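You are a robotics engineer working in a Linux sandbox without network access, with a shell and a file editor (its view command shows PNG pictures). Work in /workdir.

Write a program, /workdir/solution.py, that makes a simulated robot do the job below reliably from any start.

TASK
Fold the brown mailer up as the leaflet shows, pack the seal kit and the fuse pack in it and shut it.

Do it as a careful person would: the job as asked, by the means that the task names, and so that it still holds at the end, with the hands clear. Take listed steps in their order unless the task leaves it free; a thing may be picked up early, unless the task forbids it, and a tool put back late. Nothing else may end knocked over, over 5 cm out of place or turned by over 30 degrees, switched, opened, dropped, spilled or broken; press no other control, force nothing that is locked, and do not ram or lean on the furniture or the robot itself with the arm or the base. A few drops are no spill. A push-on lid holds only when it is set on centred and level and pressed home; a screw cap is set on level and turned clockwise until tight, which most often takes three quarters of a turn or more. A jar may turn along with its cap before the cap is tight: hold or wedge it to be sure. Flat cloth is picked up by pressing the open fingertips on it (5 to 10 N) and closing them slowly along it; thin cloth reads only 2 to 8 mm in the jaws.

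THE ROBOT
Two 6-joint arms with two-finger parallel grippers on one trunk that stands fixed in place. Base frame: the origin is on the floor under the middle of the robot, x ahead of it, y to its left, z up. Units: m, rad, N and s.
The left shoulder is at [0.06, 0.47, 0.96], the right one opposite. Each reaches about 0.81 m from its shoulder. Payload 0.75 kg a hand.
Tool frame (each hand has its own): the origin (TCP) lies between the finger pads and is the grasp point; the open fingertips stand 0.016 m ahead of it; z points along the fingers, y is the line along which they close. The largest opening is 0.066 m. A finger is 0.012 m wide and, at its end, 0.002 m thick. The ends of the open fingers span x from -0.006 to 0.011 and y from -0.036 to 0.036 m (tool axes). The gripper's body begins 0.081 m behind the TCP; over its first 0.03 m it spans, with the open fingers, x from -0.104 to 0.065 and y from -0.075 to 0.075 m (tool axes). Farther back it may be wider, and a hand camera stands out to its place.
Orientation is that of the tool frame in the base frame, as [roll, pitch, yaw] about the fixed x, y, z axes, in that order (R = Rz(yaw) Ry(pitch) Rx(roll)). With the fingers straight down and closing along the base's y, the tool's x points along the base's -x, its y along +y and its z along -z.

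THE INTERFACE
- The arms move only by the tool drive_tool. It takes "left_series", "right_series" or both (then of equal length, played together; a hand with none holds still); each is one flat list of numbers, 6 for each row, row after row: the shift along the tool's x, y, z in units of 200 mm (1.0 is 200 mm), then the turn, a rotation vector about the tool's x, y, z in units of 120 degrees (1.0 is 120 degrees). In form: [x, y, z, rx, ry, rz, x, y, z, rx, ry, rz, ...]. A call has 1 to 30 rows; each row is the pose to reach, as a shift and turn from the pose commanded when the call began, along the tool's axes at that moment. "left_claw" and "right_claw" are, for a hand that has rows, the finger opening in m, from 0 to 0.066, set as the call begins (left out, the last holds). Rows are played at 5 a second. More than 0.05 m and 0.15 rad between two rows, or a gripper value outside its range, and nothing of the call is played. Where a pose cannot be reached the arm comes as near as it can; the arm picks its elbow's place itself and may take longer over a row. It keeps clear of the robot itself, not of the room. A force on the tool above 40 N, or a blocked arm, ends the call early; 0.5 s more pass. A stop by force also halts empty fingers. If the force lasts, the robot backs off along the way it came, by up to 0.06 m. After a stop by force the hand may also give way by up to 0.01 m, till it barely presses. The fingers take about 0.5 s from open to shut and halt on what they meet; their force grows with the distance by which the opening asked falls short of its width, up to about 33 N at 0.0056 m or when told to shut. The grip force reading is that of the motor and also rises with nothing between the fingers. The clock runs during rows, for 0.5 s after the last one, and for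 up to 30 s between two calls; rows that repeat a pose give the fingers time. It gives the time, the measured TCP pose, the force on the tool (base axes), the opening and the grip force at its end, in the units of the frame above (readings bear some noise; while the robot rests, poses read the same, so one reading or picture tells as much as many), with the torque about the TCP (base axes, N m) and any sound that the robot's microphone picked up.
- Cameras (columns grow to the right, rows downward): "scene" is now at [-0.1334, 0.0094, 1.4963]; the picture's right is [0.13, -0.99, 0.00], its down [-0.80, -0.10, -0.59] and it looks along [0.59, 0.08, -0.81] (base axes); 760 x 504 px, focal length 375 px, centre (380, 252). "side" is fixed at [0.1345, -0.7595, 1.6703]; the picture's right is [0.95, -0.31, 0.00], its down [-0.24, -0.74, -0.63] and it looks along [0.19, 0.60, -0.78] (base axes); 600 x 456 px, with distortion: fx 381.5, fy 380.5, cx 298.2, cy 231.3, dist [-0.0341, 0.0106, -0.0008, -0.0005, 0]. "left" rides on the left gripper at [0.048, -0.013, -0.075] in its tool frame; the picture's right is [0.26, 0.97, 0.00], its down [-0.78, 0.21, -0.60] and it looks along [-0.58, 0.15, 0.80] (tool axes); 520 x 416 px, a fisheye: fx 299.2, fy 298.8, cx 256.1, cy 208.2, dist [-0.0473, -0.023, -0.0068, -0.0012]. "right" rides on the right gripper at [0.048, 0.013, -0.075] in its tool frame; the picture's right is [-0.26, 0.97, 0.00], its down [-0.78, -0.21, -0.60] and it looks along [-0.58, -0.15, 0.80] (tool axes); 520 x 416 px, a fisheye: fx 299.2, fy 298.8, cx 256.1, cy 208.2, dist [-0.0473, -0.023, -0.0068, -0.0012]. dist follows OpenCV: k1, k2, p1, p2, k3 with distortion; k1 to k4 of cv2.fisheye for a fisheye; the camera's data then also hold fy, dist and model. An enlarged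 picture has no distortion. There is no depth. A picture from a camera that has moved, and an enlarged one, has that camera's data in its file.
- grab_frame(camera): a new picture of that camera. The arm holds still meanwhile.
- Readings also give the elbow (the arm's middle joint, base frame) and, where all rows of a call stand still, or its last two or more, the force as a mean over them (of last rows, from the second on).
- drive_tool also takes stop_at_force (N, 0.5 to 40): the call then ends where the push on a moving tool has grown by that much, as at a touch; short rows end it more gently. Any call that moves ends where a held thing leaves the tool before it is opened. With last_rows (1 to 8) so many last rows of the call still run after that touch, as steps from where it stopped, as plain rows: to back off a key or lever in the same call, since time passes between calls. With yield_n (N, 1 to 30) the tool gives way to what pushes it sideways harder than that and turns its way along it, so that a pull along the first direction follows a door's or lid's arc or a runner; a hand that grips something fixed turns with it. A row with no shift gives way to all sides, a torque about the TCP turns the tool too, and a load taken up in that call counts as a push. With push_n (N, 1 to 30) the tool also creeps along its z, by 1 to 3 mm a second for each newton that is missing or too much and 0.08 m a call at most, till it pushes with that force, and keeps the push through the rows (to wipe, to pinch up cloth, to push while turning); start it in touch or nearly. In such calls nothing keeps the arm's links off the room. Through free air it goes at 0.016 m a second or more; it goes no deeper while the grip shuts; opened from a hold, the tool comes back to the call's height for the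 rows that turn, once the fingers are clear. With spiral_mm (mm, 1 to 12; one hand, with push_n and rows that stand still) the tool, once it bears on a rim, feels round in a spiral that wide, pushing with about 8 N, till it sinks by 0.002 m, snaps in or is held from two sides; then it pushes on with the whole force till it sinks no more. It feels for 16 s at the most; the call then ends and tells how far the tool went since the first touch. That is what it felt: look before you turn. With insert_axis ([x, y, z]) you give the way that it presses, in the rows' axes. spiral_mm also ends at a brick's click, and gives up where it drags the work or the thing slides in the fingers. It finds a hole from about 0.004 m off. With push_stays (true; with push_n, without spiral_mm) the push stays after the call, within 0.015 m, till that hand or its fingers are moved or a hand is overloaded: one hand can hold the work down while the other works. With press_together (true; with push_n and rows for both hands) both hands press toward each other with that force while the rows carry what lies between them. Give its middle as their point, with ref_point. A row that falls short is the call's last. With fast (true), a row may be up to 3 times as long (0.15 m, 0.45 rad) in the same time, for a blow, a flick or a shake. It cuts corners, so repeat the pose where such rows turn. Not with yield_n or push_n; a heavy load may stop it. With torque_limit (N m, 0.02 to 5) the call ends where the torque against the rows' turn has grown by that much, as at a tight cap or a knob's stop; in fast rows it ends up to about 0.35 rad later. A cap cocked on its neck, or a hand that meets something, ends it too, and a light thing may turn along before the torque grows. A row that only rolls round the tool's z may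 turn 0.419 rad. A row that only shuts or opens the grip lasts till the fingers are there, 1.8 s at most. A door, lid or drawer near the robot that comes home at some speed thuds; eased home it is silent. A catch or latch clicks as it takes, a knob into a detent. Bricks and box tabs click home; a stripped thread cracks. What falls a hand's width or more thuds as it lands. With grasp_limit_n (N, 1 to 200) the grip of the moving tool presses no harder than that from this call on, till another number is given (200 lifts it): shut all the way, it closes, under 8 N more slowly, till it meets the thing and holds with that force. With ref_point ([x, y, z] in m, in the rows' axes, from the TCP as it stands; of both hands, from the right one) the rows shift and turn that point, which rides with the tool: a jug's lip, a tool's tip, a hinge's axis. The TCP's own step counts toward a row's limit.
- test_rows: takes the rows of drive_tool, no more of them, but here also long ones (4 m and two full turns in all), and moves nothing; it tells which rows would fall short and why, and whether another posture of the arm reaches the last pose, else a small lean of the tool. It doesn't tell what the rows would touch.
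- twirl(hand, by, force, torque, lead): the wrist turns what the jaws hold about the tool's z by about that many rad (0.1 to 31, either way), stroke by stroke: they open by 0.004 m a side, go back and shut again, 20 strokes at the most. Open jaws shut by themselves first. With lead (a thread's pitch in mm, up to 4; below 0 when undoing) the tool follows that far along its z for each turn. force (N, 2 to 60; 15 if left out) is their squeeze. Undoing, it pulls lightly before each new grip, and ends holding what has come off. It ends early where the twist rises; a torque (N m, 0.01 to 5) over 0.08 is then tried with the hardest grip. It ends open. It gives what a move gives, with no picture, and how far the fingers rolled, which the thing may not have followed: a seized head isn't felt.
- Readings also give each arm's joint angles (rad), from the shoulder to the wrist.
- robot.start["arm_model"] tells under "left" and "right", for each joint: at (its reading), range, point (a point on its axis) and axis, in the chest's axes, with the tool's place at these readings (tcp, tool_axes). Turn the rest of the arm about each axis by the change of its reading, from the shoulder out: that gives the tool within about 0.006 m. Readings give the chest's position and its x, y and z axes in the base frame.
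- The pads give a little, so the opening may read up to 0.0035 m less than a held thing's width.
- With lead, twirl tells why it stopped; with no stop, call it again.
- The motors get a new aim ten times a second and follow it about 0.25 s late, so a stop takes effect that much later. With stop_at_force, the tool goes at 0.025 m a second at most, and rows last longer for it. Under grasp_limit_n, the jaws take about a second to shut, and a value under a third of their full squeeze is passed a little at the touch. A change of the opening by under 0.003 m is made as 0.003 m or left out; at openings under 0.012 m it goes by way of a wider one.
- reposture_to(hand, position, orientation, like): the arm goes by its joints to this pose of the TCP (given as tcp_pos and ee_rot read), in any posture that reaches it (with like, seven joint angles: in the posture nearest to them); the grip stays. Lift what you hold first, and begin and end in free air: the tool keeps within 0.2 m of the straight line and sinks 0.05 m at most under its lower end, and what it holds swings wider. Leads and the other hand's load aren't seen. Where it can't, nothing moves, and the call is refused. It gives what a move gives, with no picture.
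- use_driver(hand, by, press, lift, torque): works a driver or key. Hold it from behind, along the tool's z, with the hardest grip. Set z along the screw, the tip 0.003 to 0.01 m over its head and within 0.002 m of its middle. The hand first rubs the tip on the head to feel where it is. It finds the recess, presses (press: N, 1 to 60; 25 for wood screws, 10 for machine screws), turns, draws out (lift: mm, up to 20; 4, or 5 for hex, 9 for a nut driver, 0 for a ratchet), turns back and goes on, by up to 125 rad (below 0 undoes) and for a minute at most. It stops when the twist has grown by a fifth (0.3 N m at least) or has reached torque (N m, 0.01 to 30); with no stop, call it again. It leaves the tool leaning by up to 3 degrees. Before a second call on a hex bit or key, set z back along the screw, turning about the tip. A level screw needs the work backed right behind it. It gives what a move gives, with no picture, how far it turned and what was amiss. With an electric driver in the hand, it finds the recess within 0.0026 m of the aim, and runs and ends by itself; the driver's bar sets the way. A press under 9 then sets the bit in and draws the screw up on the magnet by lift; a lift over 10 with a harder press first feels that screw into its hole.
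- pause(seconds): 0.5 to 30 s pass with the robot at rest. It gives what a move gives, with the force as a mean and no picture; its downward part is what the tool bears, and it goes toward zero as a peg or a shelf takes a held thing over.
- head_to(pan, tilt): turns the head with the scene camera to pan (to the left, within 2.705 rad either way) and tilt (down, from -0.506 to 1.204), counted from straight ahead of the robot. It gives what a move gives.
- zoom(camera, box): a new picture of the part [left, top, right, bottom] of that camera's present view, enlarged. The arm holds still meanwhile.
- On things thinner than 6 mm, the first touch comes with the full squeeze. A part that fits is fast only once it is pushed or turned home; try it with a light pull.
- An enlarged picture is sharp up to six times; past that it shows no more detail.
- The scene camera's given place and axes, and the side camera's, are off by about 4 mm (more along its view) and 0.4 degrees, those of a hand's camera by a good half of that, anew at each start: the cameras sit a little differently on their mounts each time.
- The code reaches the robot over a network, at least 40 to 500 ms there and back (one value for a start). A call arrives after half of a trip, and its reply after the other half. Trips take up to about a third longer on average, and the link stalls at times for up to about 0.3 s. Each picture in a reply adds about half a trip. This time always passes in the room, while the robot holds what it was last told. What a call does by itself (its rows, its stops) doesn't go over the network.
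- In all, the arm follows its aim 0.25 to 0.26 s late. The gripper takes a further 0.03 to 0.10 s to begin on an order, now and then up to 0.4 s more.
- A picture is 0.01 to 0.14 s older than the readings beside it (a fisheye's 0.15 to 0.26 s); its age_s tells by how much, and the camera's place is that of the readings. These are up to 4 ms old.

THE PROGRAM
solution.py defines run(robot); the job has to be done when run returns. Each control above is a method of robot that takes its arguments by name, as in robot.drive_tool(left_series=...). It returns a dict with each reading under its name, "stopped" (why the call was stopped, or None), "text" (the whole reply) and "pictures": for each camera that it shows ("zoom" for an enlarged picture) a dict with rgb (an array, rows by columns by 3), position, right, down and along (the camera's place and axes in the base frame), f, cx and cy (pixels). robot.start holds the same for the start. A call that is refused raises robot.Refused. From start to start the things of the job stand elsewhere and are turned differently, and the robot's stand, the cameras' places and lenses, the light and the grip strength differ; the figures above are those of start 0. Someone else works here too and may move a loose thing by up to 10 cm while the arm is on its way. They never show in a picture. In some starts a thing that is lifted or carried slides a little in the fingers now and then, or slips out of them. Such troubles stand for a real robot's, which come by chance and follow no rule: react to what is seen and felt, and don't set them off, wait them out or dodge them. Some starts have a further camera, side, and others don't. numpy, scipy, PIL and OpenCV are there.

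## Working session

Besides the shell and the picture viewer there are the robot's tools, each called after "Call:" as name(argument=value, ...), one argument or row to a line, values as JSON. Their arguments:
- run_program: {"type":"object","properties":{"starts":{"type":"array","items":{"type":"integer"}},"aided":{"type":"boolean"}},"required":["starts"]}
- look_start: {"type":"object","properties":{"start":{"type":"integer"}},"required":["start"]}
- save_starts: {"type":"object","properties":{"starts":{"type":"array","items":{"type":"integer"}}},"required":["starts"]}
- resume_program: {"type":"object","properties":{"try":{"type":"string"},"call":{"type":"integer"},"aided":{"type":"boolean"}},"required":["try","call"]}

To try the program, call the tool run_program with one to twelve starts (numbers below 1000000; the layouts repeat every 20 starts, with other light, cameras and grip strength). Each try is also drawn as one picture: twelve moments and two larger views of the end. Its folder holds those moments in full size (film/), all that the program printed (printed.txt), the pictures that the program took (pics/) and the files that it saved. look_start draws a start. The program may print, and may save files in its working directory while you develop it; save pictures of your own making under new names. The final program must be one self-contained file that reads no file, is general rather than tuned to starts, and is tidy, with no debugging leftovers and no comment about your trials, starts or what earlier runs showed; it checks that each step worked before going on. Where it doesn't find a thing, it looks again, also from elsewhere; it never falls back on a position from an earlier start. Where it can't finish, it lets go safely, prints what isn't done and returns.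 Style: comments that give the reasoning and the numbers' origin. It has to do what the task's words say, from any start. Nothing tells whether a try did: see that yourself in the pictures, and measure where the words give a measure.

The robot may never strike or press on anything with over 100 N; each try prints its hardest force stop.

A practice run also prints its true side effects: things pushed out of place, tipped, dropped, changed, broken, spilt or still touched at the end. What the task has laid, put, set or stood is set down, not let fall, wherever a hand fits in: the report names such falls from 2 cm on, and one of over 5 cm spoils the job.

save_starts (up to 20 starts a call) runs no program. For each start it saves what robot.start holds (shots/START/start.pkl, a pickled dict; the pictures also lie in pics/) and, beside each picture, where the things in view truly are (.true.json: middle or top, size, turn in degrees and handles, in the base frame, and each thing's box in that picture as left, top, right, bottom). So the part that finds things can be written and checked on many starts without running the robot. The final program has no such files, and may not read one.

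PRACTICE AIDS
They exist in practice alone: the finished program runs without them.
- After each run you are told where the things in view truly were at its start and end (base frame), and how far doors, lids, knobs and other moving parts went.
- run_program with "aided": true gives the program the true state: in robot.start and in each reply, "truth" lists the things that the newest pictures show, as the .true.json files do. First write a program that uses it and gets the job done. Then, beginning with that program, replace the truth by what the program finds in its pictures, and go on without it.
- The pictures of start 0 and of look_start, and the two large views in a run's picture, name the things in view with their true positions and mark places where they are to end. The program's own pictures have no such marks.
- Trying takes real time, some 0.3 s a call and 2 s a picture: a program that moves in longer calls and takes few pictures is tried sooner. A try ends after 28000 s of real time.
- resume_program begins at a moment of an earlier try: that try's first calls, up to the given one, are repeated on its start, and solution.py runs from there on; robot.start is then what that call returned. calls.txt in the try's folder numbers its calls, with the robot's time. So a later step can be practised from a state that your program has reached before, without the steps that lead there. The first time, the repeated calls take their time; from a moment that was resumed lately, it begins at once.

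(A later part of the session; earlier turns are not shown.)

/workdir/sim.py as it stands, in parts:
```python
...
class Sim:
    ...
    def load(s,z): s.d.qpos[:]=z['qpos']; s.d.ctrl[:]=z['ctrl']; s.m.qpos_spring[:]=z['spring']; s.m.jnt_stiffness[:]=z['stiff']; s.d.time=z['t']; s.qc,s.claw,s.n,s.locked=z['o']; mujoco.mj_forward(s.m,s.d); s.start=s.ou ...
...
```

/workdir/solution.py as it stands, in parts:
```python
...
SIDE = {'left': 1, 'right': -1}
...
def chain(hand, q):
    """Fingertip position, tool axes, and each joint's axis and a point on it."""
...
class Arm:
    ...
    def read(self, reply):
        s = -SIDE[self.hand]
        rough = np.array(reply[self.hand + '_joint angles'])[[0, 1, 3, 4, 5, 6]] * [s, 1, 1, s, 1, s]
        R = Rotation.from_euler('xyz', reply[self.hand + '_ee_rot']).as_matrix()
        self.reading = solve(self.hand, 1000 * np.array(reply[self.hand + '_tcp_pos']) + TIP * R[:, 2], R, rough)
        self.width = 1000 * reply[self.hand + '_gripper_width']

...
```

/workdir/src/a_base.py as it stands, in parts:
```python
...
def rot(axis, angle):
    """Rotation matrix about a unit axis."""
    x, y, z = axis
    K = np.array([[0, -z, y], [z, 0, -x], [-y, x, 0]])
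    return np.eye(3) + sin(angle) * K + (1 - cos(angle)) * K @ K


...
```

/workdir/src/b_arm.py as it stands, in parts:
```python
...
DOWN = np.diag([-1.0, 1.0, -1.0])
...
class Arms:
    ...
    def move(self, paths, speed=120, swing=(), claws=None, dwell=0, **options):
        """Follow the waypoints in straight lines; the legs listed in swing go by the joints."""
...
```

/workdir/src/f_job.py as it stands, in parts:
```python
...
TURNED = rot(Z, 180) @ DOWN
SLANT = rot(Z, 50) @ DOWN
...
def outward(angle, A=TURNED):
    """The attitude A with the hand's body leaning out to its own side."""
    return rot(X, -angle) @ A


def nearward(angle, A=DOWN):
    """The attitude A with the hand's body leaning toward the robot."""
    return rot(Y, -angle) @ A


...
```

```bash
cd /workdir && cat sim.py
```

```text
"""Local stand-in for the robot (my own rough model)."""
import sys,json,glob,pickle,time,mujoco,os
for f in('a_base','b_arm','c_mailer'): exec(open(f'/workdir/src/{f}.py').read())
LONG={'front':'front wall','back':'back wall','lid':'lid','tuck':'tuck flap'}
for s_ in SIDE:
    for a_,b_ in(('front ear',)*2,('back ear',)*2,('wing','lid wing'),('outer','outer wall'),('top','wall top'),('inner','inner wall')): LONG[s_+' '+a_]=s_+' '+b_
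V=lambda v:' '.join('%.6g'%x for x in np.ravel(v)); M=lambda v:V(np.array(v,float)/1000)
ITEMS={'seal kit':(125,52,19),'fuse pack':(110,48,18)}
def layout(st):
    T={}
    for f in glob.glob(f'/workdir/shots/{st%20}/pics/*.true.json'):
        for t in json.load(open(f))['things']: T.setdefault(t['name'],t)
    return T
def build(st,P):
    T=layout(st); m=T['brown mailer']; psi=m['yaw']+90; meshes=[]
    def mesh(pts): meshes.append(f'<mesh name="m{len(meshes)}" vertex="{M(pts)}"/>'); return f'm{len(meshes)-1}'
    def panel(n):
        par,way,cr,o=PANELS[n]; area=cv2.contourArea(o.astype(np.float32))
        c=f'name="{n}" mass="{area*0.5e-6}" friction="{P["card"]}" contype="2" conaffinity="3" rgba=".85 .65 .42 1"'
        g=f'<geom type="box" pos="{M([*o.mean(0),THICK/2])}" size="{M([*np.abs(o-o.mean(0)).min(0),THICK/2])}" {c}/>' if len(o)==4 else f'<geom type="mesh" mesh="{mesh([[*p,z] for p in o for z in(0,THICK)])}" {c}/>'
        k=P['k']*np.linalg.norm(o[0]-o[-1])/1000
        j=f'<joint name="{n}" pos="{M(way*cr+Z*THICK/2)}" axis="{V(np.cross(way,Z))}" stiffness="{k}" damping="{k*0.02}" armature="3e-5" frictionloss="{k*0.07}" solimpfriction="0.99 0.99 0.001" solreffriction="0.005 1" range="-90 175"/>' if par else '<freejoint name="floor"/>'
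        pos='' if par else f'pos="{m["centre"][0]} {m["centre"][1]} 0.74" euler="0 0 {psi}"'
        return f'<body name="{n}" {pos}>{j}{g}'+''.join(panel(c) for c in PANELS if PANELS[c][0]==n)+'</body>'
    def arm(h):
        K=STIFFNESS/1000; J=lambda i,ax:f'<joint name="{h}{i}" axis="{ax}" damping="{K[i]*0.1}" armature="{K[i]*0.002}" frictionloss="{K[i]*FRICTION[i]}" solimpfriction="0.99 0.99 0.001" solreffriction="0.005 1"/>'
        ct='contype="4" conaffinity="11"' if h=='left' else 'contype="8" conaffinity="7"'
        G=lambda n,x:f'<geom name="{h}:{n}" {x} {ct} mass="0.05" friction="{P["finger"]}" rgba=".2 .2 .22 1"/>'
        box=lambda n,lo,hi:G(n,f'gap="{P["near"]/1000}" type="box" pos="{M((np.array(lo)+hi)/2+[0,0,HAND])}" size="{M((np.array(hi)-lo)/2)}"')
        fing=''.join(f'<body gravcomp="1"><joint name="{h}f{s}" type="slide" axis="0 {s} 0" damping="60" armature="0.2"/>'+G(f'finger{s}',f'type="mesh" condim="4" mesh="{mesh([[x*w,s*y,HAND-d] for d,w,ys in((0,6,(0,2)),(4,7,(0,3.5)),(63,28,(10,26)),(88,20,(10,26))) for x in(1,-1) for y in ys])}"')+'</body>' for s in(1,-1))
        hand=box('rail',(-30,-75,-116),(25,75,-91))+box('motor',(-25,-25,-200),(25,25,-116))+box('d405',(-115,-22,-151),(-60,22,-106))+box('mount',(-60,-15,-151),(-25,15,-125))+box('fish',(40,-13*SIDE[h]-11,-110),(65,-13*SIDE[h]+11,-86))
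        return f'''<body pos="{M(shoulder(h))}" gravcomp="1">{J(0,"0 0 1")}{J(1,"0 1 0")}{G("upper",f'type="box" pos="0.01 0 .16" size=".03 .035 .16"')}
<body pos="{M([UPPER_X,0,UPPER_Z])}" gravcomp="1">{J(2,"0 1 0")}{J(3,"0 0 1")}{G("fore",'type="box" pos="0 0 .15" size=".022 .035 .16"')}
<body pos="0 0 .3" gravcomp="1">{J(4,"0 1 0")}{J(5,"0 0 1")}{hand}{fing}</body></body></body>'''
    lf=[max(.6,m['centre'][0]+.305)+.045,m['centre'][1]+.07,.872]
    items=''.join(f'<body name="{n}" pos="{T[n]["centre"][0]} {T[n]["centre"][1]} {0.74+s[2]/2000}" euler="0 0 {T[n]["yaw"]}"><freejoint name="{n}"/><geom name="{n}" type="box" size="{M(np.array(s)/2)}" mass="0.04" friction="0.5" contype="1" conaffinity="3" rgba="{c} 1"/></body>' for (n,s),c in zip(ITEMS.items(),('.15 .35 .7','.95 .75 .15')))
    body=panel('floor')+arm('left')+arm('right')
    act=''.join(f'<position joint="{h}{i}" kp="{STIFFNESS[i]/1000}"/>' for h in SIDE for i in range(6))+''.join(f'<position joint="{h}f{s}" kp="11800" forcerange="-{P["grip"]} {P["grip"]}"/>' for h in SIDE for s in(1,-1))
    return f'''<mujoco><option timestep="0.002" integrator="implicitfast" cone="elliptic" impratio="10" iterations="30" tolerance="1e-7"><flag multiccd="enable"/></option>
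<default><geom solref="0.005 1" solimp="0.99 0.998 0.001"/></default><asset>{''.join(meshes)}</asset><worldbody>
<geom name="table" type="plane" pos="0.5 0 0.74" size=".39 .6 .1" friction="{P['table']}" contype="1" conaffinity="3" rgba=".33 .3 .3 1"/>
<geom name="deck" type="box" pos="0 0 0.823" size=".18 .6 .01" contype="1" conaffinity="3" rgba=".28 .27 .27 1"/>
<geom name="leaflet" type="box" pos="{V(lf)}" xyaxes="{V(rot(Y,18)[:,:2].T)}" size=".002 .21 .139" contype="1" conaffinity="3" rgba="1 .95 .88 1"/>
{items}{body}</worldbody><equality>{''.join(f'<joint joint1="{h}f1" joint2="{h}f-1" solref="0.005 1" solimp="0.99 0.99 0.001"/>' for h in SIDE)}</equality><actuator>{act}</actuator></mujoco>'''
class Sim:
    class Refused(Exception): pass
    def __init__(s,st,**P):
        s.P=P={'card':.5,'finger':.6,'table':.55,'k':1.,'set':1.,'grip':30,'off':0,'near':6,**P}; s.m=m=mujoco.MjModel.from_xml_string(build(st,P)); s.d=d=mujoco.MjData(m)
        real=pickle.load(open(f'/workdir/shots/{st%20}/start.pkl','rb')); s.rng=np.random.default_rng(st)
        s.ix={h:[m.joint(f'{h}{i}').qposadr[0] for i in range(6)] for h in SIDE}; s.names=[n for n in PANELS if n!='floor']; s.hx=[m.joint(n).qposadr[0] for n in s.names]
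        s.off={h:s.rng.normal(size=6)*[.015,.015,.015,.04,.04,.04]*P['off'] for h in SIDE}
        s.qc={h:Arm(h,real).reading for h in SIDE}; s.claw={h:.033 for h in SIDE}; s.n=0; s.film=[]; s.locked=set(); s.touch={}; s.view=None
        for i,h in enumerate(SIDE):
            d.qpos[s.ix[h]]=s.qc[h]+s.off[h]; d.ctrl[6*i:6*i+6]=s.target(h)
            for k in(1,-1): d.joint(f'{h}f{k}').qpos=.033
        d.ctrl[12:]=.033; s.gn=[m.geom(i).name for i in range(m.ngeom)]; s.faces={}; s.run(0.2); s.start=s.out()
        s.cam=dict(position=np.array([-0.1356,0,1.4944]),along=np.array([np.cos(.95),0,-np.sin(.95)]),right=np.array([0,-1.,0]),f=375.,cx=380.,cy=252.); s.cam['down']=np.cross(s.cam['along'],s.cam['right'])
    def save(s): return dict(qpos=s.d.qpos.copy(),ctrl=s.d.ctrl.copy(),spring=s.m.qpos_spring.copy(),stiff=s.m.jnt_stiffness.copy(),t=s.d.time,o=(dict(s.qc),dict(s.claw),s.n,set(s.locked)))
    def load(s,z): s.d.qpos[:]=z['qpos']; s.d.ctrl[:]=z['ctrl']; s.m.qpos_spring[:]=z['spring']; s.m.jnt_stiffness[:]=z['stiff']; s.d.time=z['t']; s.qc,s.claw,s.n,s.locked=z['o']; mujoco.mj_forward(s.m,s.d); s.start=s.out()
    def target(s,h):
        q=s.qc[h]; tip,R,A,O=chain(h,q); return q-SAG*np.cross(A,O[3]+100*R[:,2]-O)[:,2]+s.off[h]
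    def run(s,T):
        m,d=s.m,s.d; c0=d.ctrl[:12].copy(); c1=np.r_[s.target('left'),s.target('right')]; n=max(1,int(round(T/0.04))); cl=np.repeat([s.claw['left'],s.claw['right']],2)
        for i in range(n):
            d.ctrl[:12]=c0+(c1-c0)*(i+1)/n; d.ctrl[12:]+=np.clip(cl-d.ctrl[12:],-.0027,.0027)
            if i>20 and abs(d.qvel).max()<0.05: d.time+=0.04
            else: mujoco.mj_step(m,d,20)
            a=np.degrees(d.qpos[s.hx]); r=np.degrees(m.qpos_spring[s.hx]); e=a-r; sg=np.sign(e); f=s.P['set']
            for e0,c,rate in((20.3,.55*f,1),(13.7,.63*f,.008)):
                r=r+rate*sg*np.maximum(0,abs(a-r)-e0-(1/c-1)*abs(r))*c
            m.qpos_spring[s.hx]=np.radians(r)
        for h in SIDE:
            b=d.body(h+' inner'); f=d.body('floor'); p=f.xmat.reshape(3,3).T@(b.xpos+b.xmat.reshape(3,3)@[0,.229*SIDE[h],.0014]-f.xpos)*1000
            if h not in s.locked and abs(p[1]*SIDE[h]-91.3)<1.2 and p[2]<6 and d.joint(h+' inner').qpos>1:
                s.locked.add(h); print('   click',h)
                for k in(' outer',' top',' inner'): j=m.joint(h+k); m.qpos_spring[j.qposadr]=np.pi/2; j.stiffness=3
        F={h:np.zeros(3) for h in SIDE}; w=np.zeros(6)
        for i in range(d.ncon):
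            c=d.contact[i]; a,b=s.gn[c.geom1],s.gn[c.geom2]
            if ':' in a+b or {a,b}&{'leaflet','deck'} or({a,b}&set(ITEMS) and 'table' not in(a,b)):
                mujoco.mj_contactForce(m,d,i,w); f=c.frame.reshape(3,3).T@w[:3]
                for g,k in((a,-1),(b,1)):
                    if ':' in g: F[g.split(':')[0]]+=k*f
                if 'finger' not in a+b or {a,b}&{'leaflet','deck'}: s.touch[a+'/'+b]=max(s.touch.get(a+'/'+b,-99),round(float(w[0]),1) if w[0]>0 else -round(float(c.dist)*1000))
        s.F=F
        if s.view: s.film.append((s.n+1,d.qpos.copy()))
        return max(np.linalg.norm(f) for f in F.values())
    def state(s):
        f=s.d.body('floor'); R=f.xmat.reshape(3,3)
        return dict(x=f.xpos[0]*1000,y=f.xpos[1]*1000,yaw=np.degrees(np.arctan2(R[1,0],R[0,0])),**dict(zip(s.names,np.degrees(s.d.qpos[s.hx]))))
    def out(s,stopped=None,pics={}):
        d=s.d; r={'stopped':stopped,'pictures':pics,'time':d.time,'text':''}; s.n+=1
        if s.touch: print('   touch',s.n,' '.join('%s=%s'%(k.replace('left','L').replace('right','R'),'%gN'%v if v>0 else '%gmm'%-v) for k,v in s.touch.items())); s.touch={}
        for h in SIDE:
            q=d.qpos[s.ix[h]]-s.off[h]; p,R=chain(h,q)[:2]; g=-SIDE[h]
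            r[h+'_tcp_pos']=(p-TIP*R[:,2])/1000; r[h+'_ee_rot']=Rotation.from_matrix(R).as_euler('xyz'); r[h+'_joint angles']=np.insert(q*[g,1,1,g,1,g],2,0); r[h+'_gripper_width']=max(0,2*d.joint(h+'f1').qpos[0])
        T=[]
        for n,b in(('brown mailer','floor'),*((k,k) for k in ITEMS)):
            R=d.body(b).xmat.reshape(3,3); T.append(dict(name=n,centre=d.body(b).xpos.round(3).tolist(),yaw=round(np.degrees(np.arctan2(R[1,0],R[0,0]))-90*(b=='floor'),1),tilt=round(np.degrees(np.arccos(min(1,R[2,2]))))))
        for n in s.names: T.append(dict(name='brown mailer '+LONG[n],now=round(float(np.degrees(d.joint(n).qpos[0])),1),pivot=d.joint(n).xanchor.round(3).tolist()))
        r['truth']=T; return r
    def drive_tool(s,**k):
        H=[h for h in SIDE if h+'_series' in k]; rows={}; warn=set(); lim=3 if k.get('fast') else 1
        for h in H:
            p0,R0=chain(h,s.qc[h])[:2]; p0=p0-TIP*R0[:,2]; pp,RR=p0,R0; q=s.qc[h]; rows[h]=[]
            for r in np.reshape(k[h+'_series'],(-1,6)):
                p=p0+R0@r[:3]*200; R=R0@Rotation.from_rotvec(r[3:]*120,degrees=True).as_matrix(); q1=solve(h,p+TIP*R[:,2],R,q)
                if np.linalg.norm(p-pp)>50*lim or Rotation.from_matrix(RR.T@R).magnitude()>0.15*lim: raise s.Refused('row too long %.1f %.3f'%(np.linalg.norm(p-pp),Rotation.from_matrix(RR.T@R).magnitude()))
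                if min((q1-Q_MIN).min(),(Q_MAX-q1).min())<0.12: warn.add(h+' limit q%d'%(1+np.argmin(np.minimum(q1-Q_MIN,Q_MAX-q1))))
                if q1[4]<0.2: warn.add(h+' singular')
                if abs(q1-q).max()>0.4: warn.add(h+' jump')
                pp,RR,q=p,R,q1; rows[h].append(q)
            assert len(rows[h])<=30
            if h+'_claw' in k: s.claw[h]=k[h+'_claw']/2 if k[h+'_claw']>0 else -0.002
        if warn: print('   WARN',s.n+1,warn)
        stop=None
        for i in range(len(rows[h])):
            for h in H: s.qc[h]=rows[h][i]
            F=s.run(0.2)
            if s.P.get('trace')==s.n+1: print('    ',i,*[f.round(1) for f in s.F.values()],*['%s=%.0f'%kv for kv in s.state().items() if abs(kv[1])>2])
            if F>35:
                stop='force'; print('   STOP',s.n+1,'row',i,{h:f.round() for h,f in s.F.items()})
                for h in SIDE: s.qc[h]=s.d.qpos[s.ix[h]]-s.off[h]
                break
        s.run(0.8); return s.out(stop)
    def reposture_to(s,hand,position,orientation,like=None):
        R=Rotation.from_euler('xyz',orientation).as_matrix(); q=solve(hand,np.array(position)*1000+TIP*R[:,2],R); q0=s.qc[hand]
        for t in np.linspace(0,1,8): s.qc[hand]=q0+(q-q0)*t; s.run(0.2)
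        s.run(0.8); return s.out()
    def pause(s,seconds): s.run(seconds+0.3); return s.out()
    def head_to(s,pan,tilt): return s.out()
    def grab_frame(s,camera): s.d.time+=0.5; return s.out(pics={camera:dict(s.cam,rgb=s.render(s.cam,760,504))})
    def zoom(s,camera,box):
        l,t,r,b=box; k=min(760/(r-l),504/(b-t)); c=dict(s.cam,f=375*k,cx=(380-l)*k,cy=(252-t)*k); s.d.time+=0.5
        return s.out(pics={'zoom':dict(c,rgb=s.render(c,int((r-l)*k),int((b-t)*k)))})
    def polys(s,g):
        if g not in s.faces:
            from scipy.spatial import ConvexHull
            m=s.m; k=m.geom_dataid[g]
            P=m.mesh_vert[m.mesh_vertadr[k]:][:m.mesh_vertnum[k]].astype(float) if m.geom_type[g]==7 else np.array([[x,y,z] for x in(1,-1) for y in(1,-1) for z in((0,-1) if m.geom_type[g]==0 else(1,-1))])*m.geom_size[g]
            F=[]
            for e in ConvexHull(P).equations:
                if any(n@e[:3]>0.9999 for _,n in F): continue
                Q=P[abs(P@e[:3]+e[3])<2e-5]; c=Q-Q.mean(0); a=c[0]; F.append((Q[np.argsort(np.arctan2(c@np.cross(e[:3],a),c@a))],e[:3]))
            s.faces[g]=F
        return s.faces[g]
    def render(s,c,W,H,lines=False):
        im=np.full((H,W,3),170,np.uint8); zb=np.zeros((H,W),np.float32); C=np.array([c['right'],c['down'],c['along']]); L=unit([-.3,.25,1])
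        for g in range(s.m.ngeom):
            if lines and s.gn[g].split(':')[-1] in('upper','leaflet','fore'): continue
            R=s.d.geom_xmat[g].reshape(3,3); t=C@(s.d.geom_xpos[g]-c['position'])
            for Q,n in s.polys(g):
                P=Q@(C@R).T+t; nc=C@R@n; k=nc@P[0]
                if k>=-1e-6: continue
                if P[:,2].min()<0.05:
                    O=[]
                    for a,b in zip(P,np.roll(P,-1,0)):
                        if a[2]>=.05: O.append(a)
                        if (a[2]<.05)!=(b[2]<.05): O.append(a+(b-a)*(.05-a[2])/(b[2]-a[2]))
                    if not O: continue
                    P=np.array(O)
                uv=P[:,:2]/P[:,2:]*c['f']+[c['cx']-.5,c['cy']-.5]; x0,y0=np.maximum(0,np.floor(uv.min(0))).astype(int); x1,y1=np.minimum([W,H],np.ceil(uv.max(0))+1).astype(int)
                if x1<=x0 or y1<=y0: continue
                gx=np.arange(x0,x1,dtype=np.float32)[None]; gy=np.arange(y0,y1,dtype=np.float32)[:,None]; dist=None; mid=uv.mean(0)
                for a,b in zip(uv,np.roll(uv,-1,0)):
                    e=unit([a[1]-b[1],b[0]-a[0]]); e*=np.sign(e@(mid-a)); dd=float(e[0])*(gx-float(a[0]))+float(e[1])*(gy-float(a[1])); dist=dd if dist is None else np.minimum(dist,dd)
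                iz=(float(nc[0]/k/c['f'])*(gx+.5-float(c['cx']))+float(nc[2]/k))+float(nc[1]/k/c['f'])*(gy+.5-float(c['cy'])); mk=(dist>0)&(iz>zb[y0:y1,x0:x1])
                col=s.m.geom_rgba[g,:3]*255*(0.62+0.38*(R@n)@L)*(2 if lines and ':' in s.gn[g] else 1)
                zb[y0:y1,x0:x1][mk]=iz[mk]; im[y0:y1,x0:x1][mk]=col
                if lines: im[y0:y1,x0:x1][mk&(dist<0.6)]=col*0.5
        return im if lines else cv2.GaussianBlur(im,(0,0),0.7)
    def sheet(s,out,az=180,el=30,at=(0,0,60),span=420,n=12,cols=4,calls=None,W=360,H=270):
        F=[f for f in s.film if not calls or calls[0]<=f[0]<=calls[1]]; q=s.d.qpos.copy(); ims=[]
        for i in np.linspace(0,len(F)-1,n).round().astype(int):
            s.d.qpos[:]=F[i][1]; mujoco.mj_kinematics(s.m,s.d); a=-np.array([cos(az)*cos(el),sin(az)*cos(el),sin(el)]); r=unit(np.cross(a,Z))
            c=dict(position=s.d.body('floor').xpos+np.array(at)/1000-a*0.6,along=a,right=r,down=np.cross(a,r),f=W*600/span,cx=W/2,cy=H/2)
            im=s.render(c,W,H,True); cv2.putText(im,str(F[i][0]),(3,14),0,.5,(255,255,0)); ims.append(im)
        s.d.qpos[:]=q; mujoco.mj_kinematics(s.m,s.d); cv2.imwrite(out,np.vstack([np.hstack(ims[i:i+cols]) for i in range(0,n,cols)])[:,:,::-1])
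```

```bash
cd /workdir && cat over.py real.py loc.py last.sh
```

```text
# ---- dev overlay: truth instead of vision
LONG={'front':'front wall','back':'back wall','lid':'lid','tuck':'tuck flap'}
for s_ in SIDE:
    for a_,b_ in(('front ear',)*2,('back ear',)*2,('wing','lid wing'),('outer','outer wall'),('top','wall top'),('inner','inner wall')): LONG[s_+' '+a_]=s_+' '+b_
TR={}; LAST={}
def remember(r):
    TR.update({t['name'].replace('brown mailer ',''):t for t in r.get('truth',[])}); LAST['n']=LAST.get('n',-1)+1; LAST['t']=r.get('time',LAST.get('t'))
    if r.get('stopped'): print('STOP',LAST['n'],r['stopped'][:90])
    for k in r:
        if 'reach' in k or 'body' in k or 'sound' in k or 'heard' in k: print('  >',LAST['n'],k,str(r[k])[:100])
    return r
class Spy:
    def __init__(s,robot): s.r=robot; s.start=remember(robot.start); s.Refused=robot.Refused
    def __getattr__(s,n): return lambda **k:remember(getattr(s.r,n)(**k))
def true_state():
    m=TR['brown mailer']; psi=m['yaw']+90
    if 'left outer wall' in TR and 'right outer wall' in TR:
        d=np.array(TR['left outer wall']['pivot'])-TR['right outer wall']['pivot']; psi+=np.clip(np.degrees(np.arctan2(-d[0],d[1]))-psi,-.5,.5)
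    return dict(x=m['centre'][0]*1000,y=m['centre'][1]*1000,yaw=psi,**{n:TR.get(l,{}).get('now',0.) for n,l in LONG.items()})
def brief(st): return '%.0f %.0f %.1f | '%(st['x'],st['y'],st['yaw'])+' '.join('%s=%.0f'%(''.join(w[0] for w in n.split()) if ' ' in n else n,st[n]) for n in LONG if abs(st[n]-LAST.get('st',{}).get(n,0))>1.5)
def tell(s,tag):
    st=true_state(); print(LAST['n'],'%.0fs'%LAST['t'],tag,brief(st),'tilt %s'%TR['brown mailer']['tilt'] if TR['brown mailer']['tilt'] else '','w',*[round(s.arms[h].width) for h in SIDE],'e',*[round(np.linalg.norm(s.arms[h].pose()[0]-s.arms[h].aim()[0])) for h in SIDE])
    LAST['st']={n:st[n] if abs(st[n]-LAST.get('st',{}).get(n,0))>1.5 else LAST.get('st',{}).get(n,0) for n in LONG}
def look(s,tag=''):
    tell(s,tag); s.state=true_state()
Job.look=look; Job.tell=tell

def trace(j,shift=-33):
    go=j.go
    def go2(hand,*a,**k):
        go(hand,*a,**k); e=j.arms[hand].pose()[0]-j.arms[hand].aim()[0]; print('   ',LAST['n'],hand,j.tip(hand,shift).round(1),'e',e.round(1),brief(true_state()))
    j.go=go2
Job.trace=trace
np.set_printoptions(suppress=True)

LOG=[]; note0=Arms.note
def note(s,reply):
    note0(s,reply); LOG.extend(np.r_[LAST['n'],SIDE[h],a.goal,a.sense,a.force,a.command,a.reading] for h,a in s.arm.items()); return reply
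Arms.note=note
"""real.py steps... : build solution.py for an aided run"""
import sys,glob
src=''.join(open(f).read() for f in sorted(glob.glob('src/*.py')))+open('over.py').read()
src+='''
KNOWN={343:([-3.3,-17.6,26.1,-28.9,-57.5,6.6],[0.7,0.1,-3.7,0.1,3.1,2.8]),329:([15.1,5.6,-6.4,-35.5,23.4,3.8],[-13.6,-8.2,4.9,46.5,5.3,-27])}
def run(robot):
    j=Job(Spy(robot)); j.look('begin')
    for h,o in zip(SIDE,KNOWN[343]): j.arms[h].offset=np.array(o)/1000
    j.arms['left'].offset[1]+=0.003
    j.robot.head_to(pan=0.,tilt=0.95)
    for h in SIDE: j.arms.reposture(h,np.array([380,300.*SIDE[h],920]),DOWN)
    def pic(): j.robot.zoom(camera='scene',box=[265,145,495,297])
    def side(): j.robot.zoom(camera='side',box=[190,100,400,260])
    def shoot(*tags):
        def look2(tag=''):
            look(j,tag)
            if tag in tags: pic()
        j.look=look2
    try:
'''+''.join('        %s\n'%a for x in sys.argv[1:] for a in (open(x).read().splitlines() if x.endswith('.py') else [x]))+'''    except Failed as e: print('FAILED',e)
    finally: np.save('log.npy',np.array(LOG))
'''
open('solution.py','w').write(src)
"""loc.py start from_snapshot steps... [-v az,el,span,first,last,n,z] [k=v]"""
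import sys,glob,pickle,time,traceback
from sim import Sim
import os; os.system('rm -f tmp/a.png'); A=sys.argv[1:]; st=int(A[0]); P={a.split('=')[0]:float(a.split('=')[1]) for a in A if '=' in a}; view=A[A.index('-v')+1] if '-v' in A else None
G={}; exec(''.join(open(f).read() for f in sorted(glob.glob('src/*.py')))+open('over.py').read(),G)
s=Sim(st,**P); s.view=view
if P.get('clear',1) and A[1]=='-':
    for n,y in(('seal kit',.4),('fuse pack',-.4)): s.d.joint(n).qpos[:2]=.5,y*1.15
if A[1]!='-': s.load(pickle.load(open(f'tmp/snap_{st}_{A[1]}.pkl','rb')))
s.n=0; j=G['Job'](G['Spy'](s)); j.look('begin'); t=time.time()
for h in j.arms.arm: j.arms[h].command=s.qc[h]
try:
    for a in A[2:]:
        if a=='-v': break
        if '=' in a: continue
        f,*args=a.split(':'); getattr(j,f)(*args)
        if not set(P)-{'trace','near'}: pickle.dump(s.save(),open(f'tmp/snap_{st}_{a}.pkl','wb'))
except Exception: print(traceback.format_exc()[-300:])
print('real %.0fs'%(time.time()-t))
if view:
    v=[float(x) for x in view.split(',')]; s.sheet('tmp/a.png',v[0],v[1],(0,v[7] if len(v)>7 else 0,v[6] if len(v)>6 else 70),v[2],int(v[5]) if len(v)>5 else 12,calls=v[3:5] or None)
#!/bin/bash
# last.sh cols width [first] [count] : montage of the newest run's pictures
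cd /workdir; date; D=${D:-$(ls -d runs/* | sort -V | tail -1)}; echo $D
python mont.py tmp/a.png ${1:-3} ${2:-520} $(ls $D/pics/*.png | grep -v /000_ | sort -V | tail -n +${3:-1} | head -${4:-24})
```

View /workdir/start0/pics/000_scene.png

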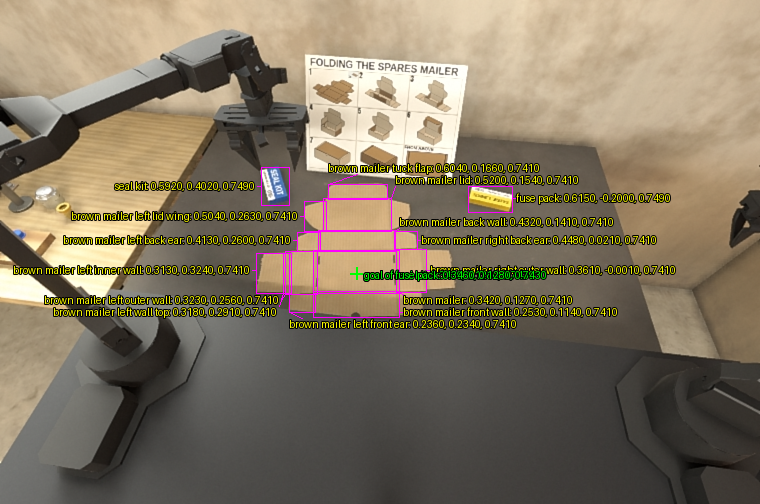

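```bash
cd /workdir && cat runs/027_start6/printed.txt | head -60; tail -30 solution.py; cat > tmp/lg.py <<'E'
import sys
for f in('a_base','b_arm','c_mailer'): exec(open(f'/workdir/src/{f}.py').read())
np.set_printoptions(suppress=True,precision=1,linewidth=200)
L=np.load(sys.argv[1]); h=sys.argv[2]
off={'left':np.array([-3.3,-14.6,26.1,-28.9,-57.5,6.6])/1000,'right':np.array([0.7,0.1,-3.7,0.1,3.1,2.8])/1000}[h]
for r in L:
    if r[1]==SIDE[h] and int(sys.argv[3])<=r[0]<=int(sys.argv[4]):
        g=chain(h,r[2:8]+off); a=chain(h,r[23:29]+off)
        print(int(r[0]),g[0],'F',r[14:17],'e',a[0]-g[0],'sense',r[8:14],'qe',(r[23:29]-r[2:8])*1000)
E
python tmp/lg.py runs/027_start6/log.npy left 0 22
```

```text
0 94s begin 403 1 0.0 | back=82 lid=-22 rbe=-13  w 30 0 e 0 0
6 108s  403 1 0.0 |   w 30 0 e 0 2
10 117s   z0 0.5 dz 12.2 short 10.6 403 1 0.0 |   w 66 0 e 11 2
11 118s  403 1 0.0 |   w 66 0 e 4 2
15 126s   z0 0.1 dz 42.5 short 17.9 403 1 0.0 |   w 66 0 e 36 2
16 128s  403 1 0.0 |   w 66 0 e 2 2
21 140s   z0 0.8 dz 10.5 short 0.3 403 1 0.0 | lo=2 lt=3 li=3  w 66 0 e 1 2
22 141s  403 1 0.0 | lo=0 lt=1 li=1  w 66 0 e 3 2
26 148s   z0 0.8 dz 12.3 short 1.0 403 1 0.0 | lt=7 li=7  w 66 0 e 2 2
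27 149s  403 1 0.0 | lt=1 li=1  w 66 0 e 2 2
31 157s   z0 0.7 dz 23.2 short 2.8 403 1 0.0 | lt=12 li=12  w 66 0 e 3 2
32 158s  403 1 0.0 | lt=-0 li=-0  w 66 0 e 1 2
36 168s   z0 0.5 dz 44.7 short 8.7 403 1 0.0 | lt=18 li=26  w 66 0 e 12 2
37 170s  403 1 0.0 | lt=4 li=8  w 66 0 e 2 2
LOG=[]; note0=Arms.note
def note(s,reply):
    note0(s,reply); LOG.extend(np.r_[LAST['n'],SIDE[h],a.goal,a.sense,a.force,a.command,a.reading] for h,a in s.arm.items()); return reply
Arms.note=note

KNOWN={343:([-3.3,-17.6,26.1,-28.9,-57.5,6.6],[0.7,0.1,-3.7,0.1,3.1,2.8]),329:([15.1,5.6,-6.4,-35.5,23.4,3.8],[-13.6,-8.2,4.9,46.5,5.3,-27])}
def run(robot):
    j=Job(Spy(robot)); j.look('begin')
    for h,o in zip(SIDE,KNOWN[343]): j.arms[h].offset=np.array(o)/1000
    j.arms['left'].offset[1]+=0.003
    j.robot.head_to(pan=0.,tilt=0.95)
    for h in SIDE: j.arms.reposture(h,np.array([380,300.*SIDE[h],920]),DOWN)
    def pic(): j.robot.zoom(camera='scene',box=[265,145,495,297])
    def side(): j.robot.zoom(camera='side',box=[190,100,400,260])
    def shoot(*tags):
        def look2(tag=''):
            look(j,tag)
            if tag in tags: pic()
        j.look=look2
    try:
        j.go('right', j.at('right', (0, 170, 100), outward(45)), swing=[0], speed=200); j.hold_down('right', 25, 82, outward(45))
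        for lean,v in ((10,-55),):
            j.look(); j.pry('left', nearward(lean, ACROSS), 1, (-WALL, v, 0), -X, HEIGHT, 12)
        j.look(); j.pry('left', nearward(6, ACROSS), 1, (-WALL, -55, 0), -X, HEIGHT, 40); j.look()
        j.go('left', j.at('left', (-80, 200, 150), DOWN), swing=[0], speed=200)
        for lean,u,a in ((6,0,5),(10,0,5),(6,10,10),(6,0,18)):
            j.pry('left', outward(lean), -1, (u, SIDE_WALL, 0), Y, 131, a, dwell=10*(a>10)); j.look()
        pic()
    except Failed as e: print('FAILED',e)
    finally: np.save('log.npy',np.array(LOG))
2 [463.9 181.5 801.9] F [0. 0. 0.] e [-85.2 111.8 106.9] sense [0. 0. 0. 0. 0. 0.] qe [ -268.7  -671.2   174.5  1372.9   -34.7 -2717.6]
3 [378.7 293.3 908.9] F [0. 0. 0.] e [-0.   0.1 -0. ] sense [0. 0. 0. 0. 0. 0.] qe [-0.7  0.4 -0.5  1.9  1.  -1.5]
4 [378.7 293.3 908.9] F [0. 0. 0.] e [-0.   0.1 -0. ] sense [0. 0. 0. 0. 0. 0.] qe [-0.7  0.4 -0.5  1.9  1.  -1.5]
5 [378.7 293.3 908.9] F [0. 0. 0.] e [-0.   0.1 -0. ] sense [0. 0. 0. 0. 0. 0.] qe [-0.7  0.4 -0.5  1.9  1.  -1.5]
6 [378.7 293.3 908.9] F [0. 0. 0.] e [-0.   0.1 -0. ] sense [0. 0. 0. 0. 0. 0.] qe [-0.7  0.4 -0.5  1.9  1.  -1.5]
7 [306.5 -54.  750.7] F [0. 0. 0.] e [-2.9  2.2 -1.8] sense [-1.  1.  1.  1. -1. -1.] qe [-4.6 -1.5  9.4  3.7  2.8 -1.2]
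8 [308.5 -54.  744.7] F [ 0.  0. -2.] e [ 1.5 -2.   1.6] sense [ 1.   1.  -1.   1.  -1.   0.9] qe [ 0.6 -1.4 -2.1  1.8 -6.8  0. ]
9 [313.5 -54.  746.1] F [ 7.  0. -3.] e [ 3.4 -0.7  0.9] sense [ 1.   1.  -1.  -0.4  0.1  0.8] qe [-4.5  4.4 -8.5 28.2  1.8  4.9]
10 [318.4 -54.1 759.3] F [6.8 0.  0. ] e [10.4  2.8  0.4] sense [ 1. -1. -1. -1.  1.  1.] qe [  3.    8.  -11.5  45.4   4.4   1.3]
11 [302.  -54.1 759.3] F [0. 0. 0.] e [-3.6 -2.  -1.2] sense [-1. -1.  1.  1. -1. -1.] qe [-9.1  1.6  2.   6.7 -5.1 -3.6]
12 [306.8 -54.  748.4] F [0. 0. 0.] e [2.2 0.7 0.4] sense [ 1.  1.  1.  1. -1. -1.] qe [ 3.7  1.7 -4.8  0.7  4.1  0.1]
13 [308.8 -54.  742.4] F [ 0.  0. -2.] e [0.3 0.3 0.7] sense [ 1.  1. -1.  1. -1.  1.] qe [ 0.7  1.5 -5.6 -0.4  7.5  1.7]
14 [313.8 -54.  743.2] F [ 7.  0. -3.] e [ 3.5 -0.4  1.3] sense [ 1.   1.  -1.   0.2  0.1  0.9] qe [-5.5 -2.1  2.2 31.9 -7.4  4.2]
15 [332.2 -53.6 784. ] F [5.4 0.  0. ] e [33.  14.2  3.7] sense [ 1.  1. -1. -1.  1.  1.] qe [41.8  0.1 -7.8 54.  -3.6  2.8]
16 [302.5 -53.6 784. ] F [0. 0. 0.] e [-0.3  0.2 -1.8] sense [-1. -1.  1.  1. -1. -1.] qe [-3.5  6.  -5.3  8.8  4.7 -0.2]
17 [323. 201. 890.] F [0. 0. 0.] e [-0.1 -0.9  1. ] sense [ 1. -1.  1. -1. -1.  1.] qe [-0.7 -2.7 -0.1 -2.3 -1.5  1.6]
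18 [403.  204.4 748.4] F [0. 0. 0.] e [-1.2  2.1 -2.1] sense [ 1.  1.  1. -1. -1.  1.] qe [ 0.5  1.8  5.8  4.8 -3.6 -5.5]
19 [403.  202.4 742.4] F [ 0.  0. -2.] e [-0.3  2.2  1.6] sense [-1.   1.  -1.  -1.  -1.  -0.7] qe [  3.9  -5.1   2.2   0.8   8.3 -19.4]
20 [403.  197.4 744.2] F [ 0. -7. -3.] e [-0.3 -1.5  0.3] sense [-1.   1.  -1.   0.8 -0.2 -0.8] qe [  1.1  -0.4   0.3 -14.   -2.3  -8.9]
21 [402.1 195.3 755.6] F [ 0. -7.  0.] e [ 0.7 -0.2 -0.4] sense [-1. -1. -1.  1.  1. -1.] qe [  7.9   1.8   0.  -23.2  -2.6   0.5]
22 [402.1 210.8 755.6] F [0. 0. 0.] e [-0.9 -2.3  0.8] sense [ 1. -1.  1. -1. -1.  1.] qe [ -1.2  -0.1  -2.6 -12.6   3.2   1.4]
```

```bash
cd /workdir && cat > tmp/idn.py <<'E'
rng=np.random.default_rng(1)
P=[((380,300,920),DOWN),((300,200,860),outward(30,DOWN)),((480,130,850),DOWN),((330,110,850),nearward(15,SLANT)),((420,140,850),outward(50,DOWN)),((560,300,860),nearward(10,rot(Z,-60)@DOWN)),((400,200,860),TURNED),((440,130,850),outward(45)),((580,200,850),nearward(5,TURNED))]
for p,A in P:
    way={h:(np.array(p,float)*[1,SIDE[h],1],np.diag([1,SIDE[h],1])@A@np.diag([1,SIDE[h],1])) for h in SIDE}
    j.arms.move({h:[way[h]] for h in SIDE},swing=[0],speed=180)
    q0={h:j.arms[h].goal+j.arms[h].offset for h in SIDE}
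    for amp,speed in ((0.03,20),(0.004,5)):
        d={h:rng.choice([-1,1],6)*amp for h in SIDE}
        for k in (1,0): j.arms.move({h:[chain(h,q0[h]+k*d[h])[:2]] for h in SIDE},speed=speed)
E
python real.py tmp/idn.py
```

```text
(no output)
```

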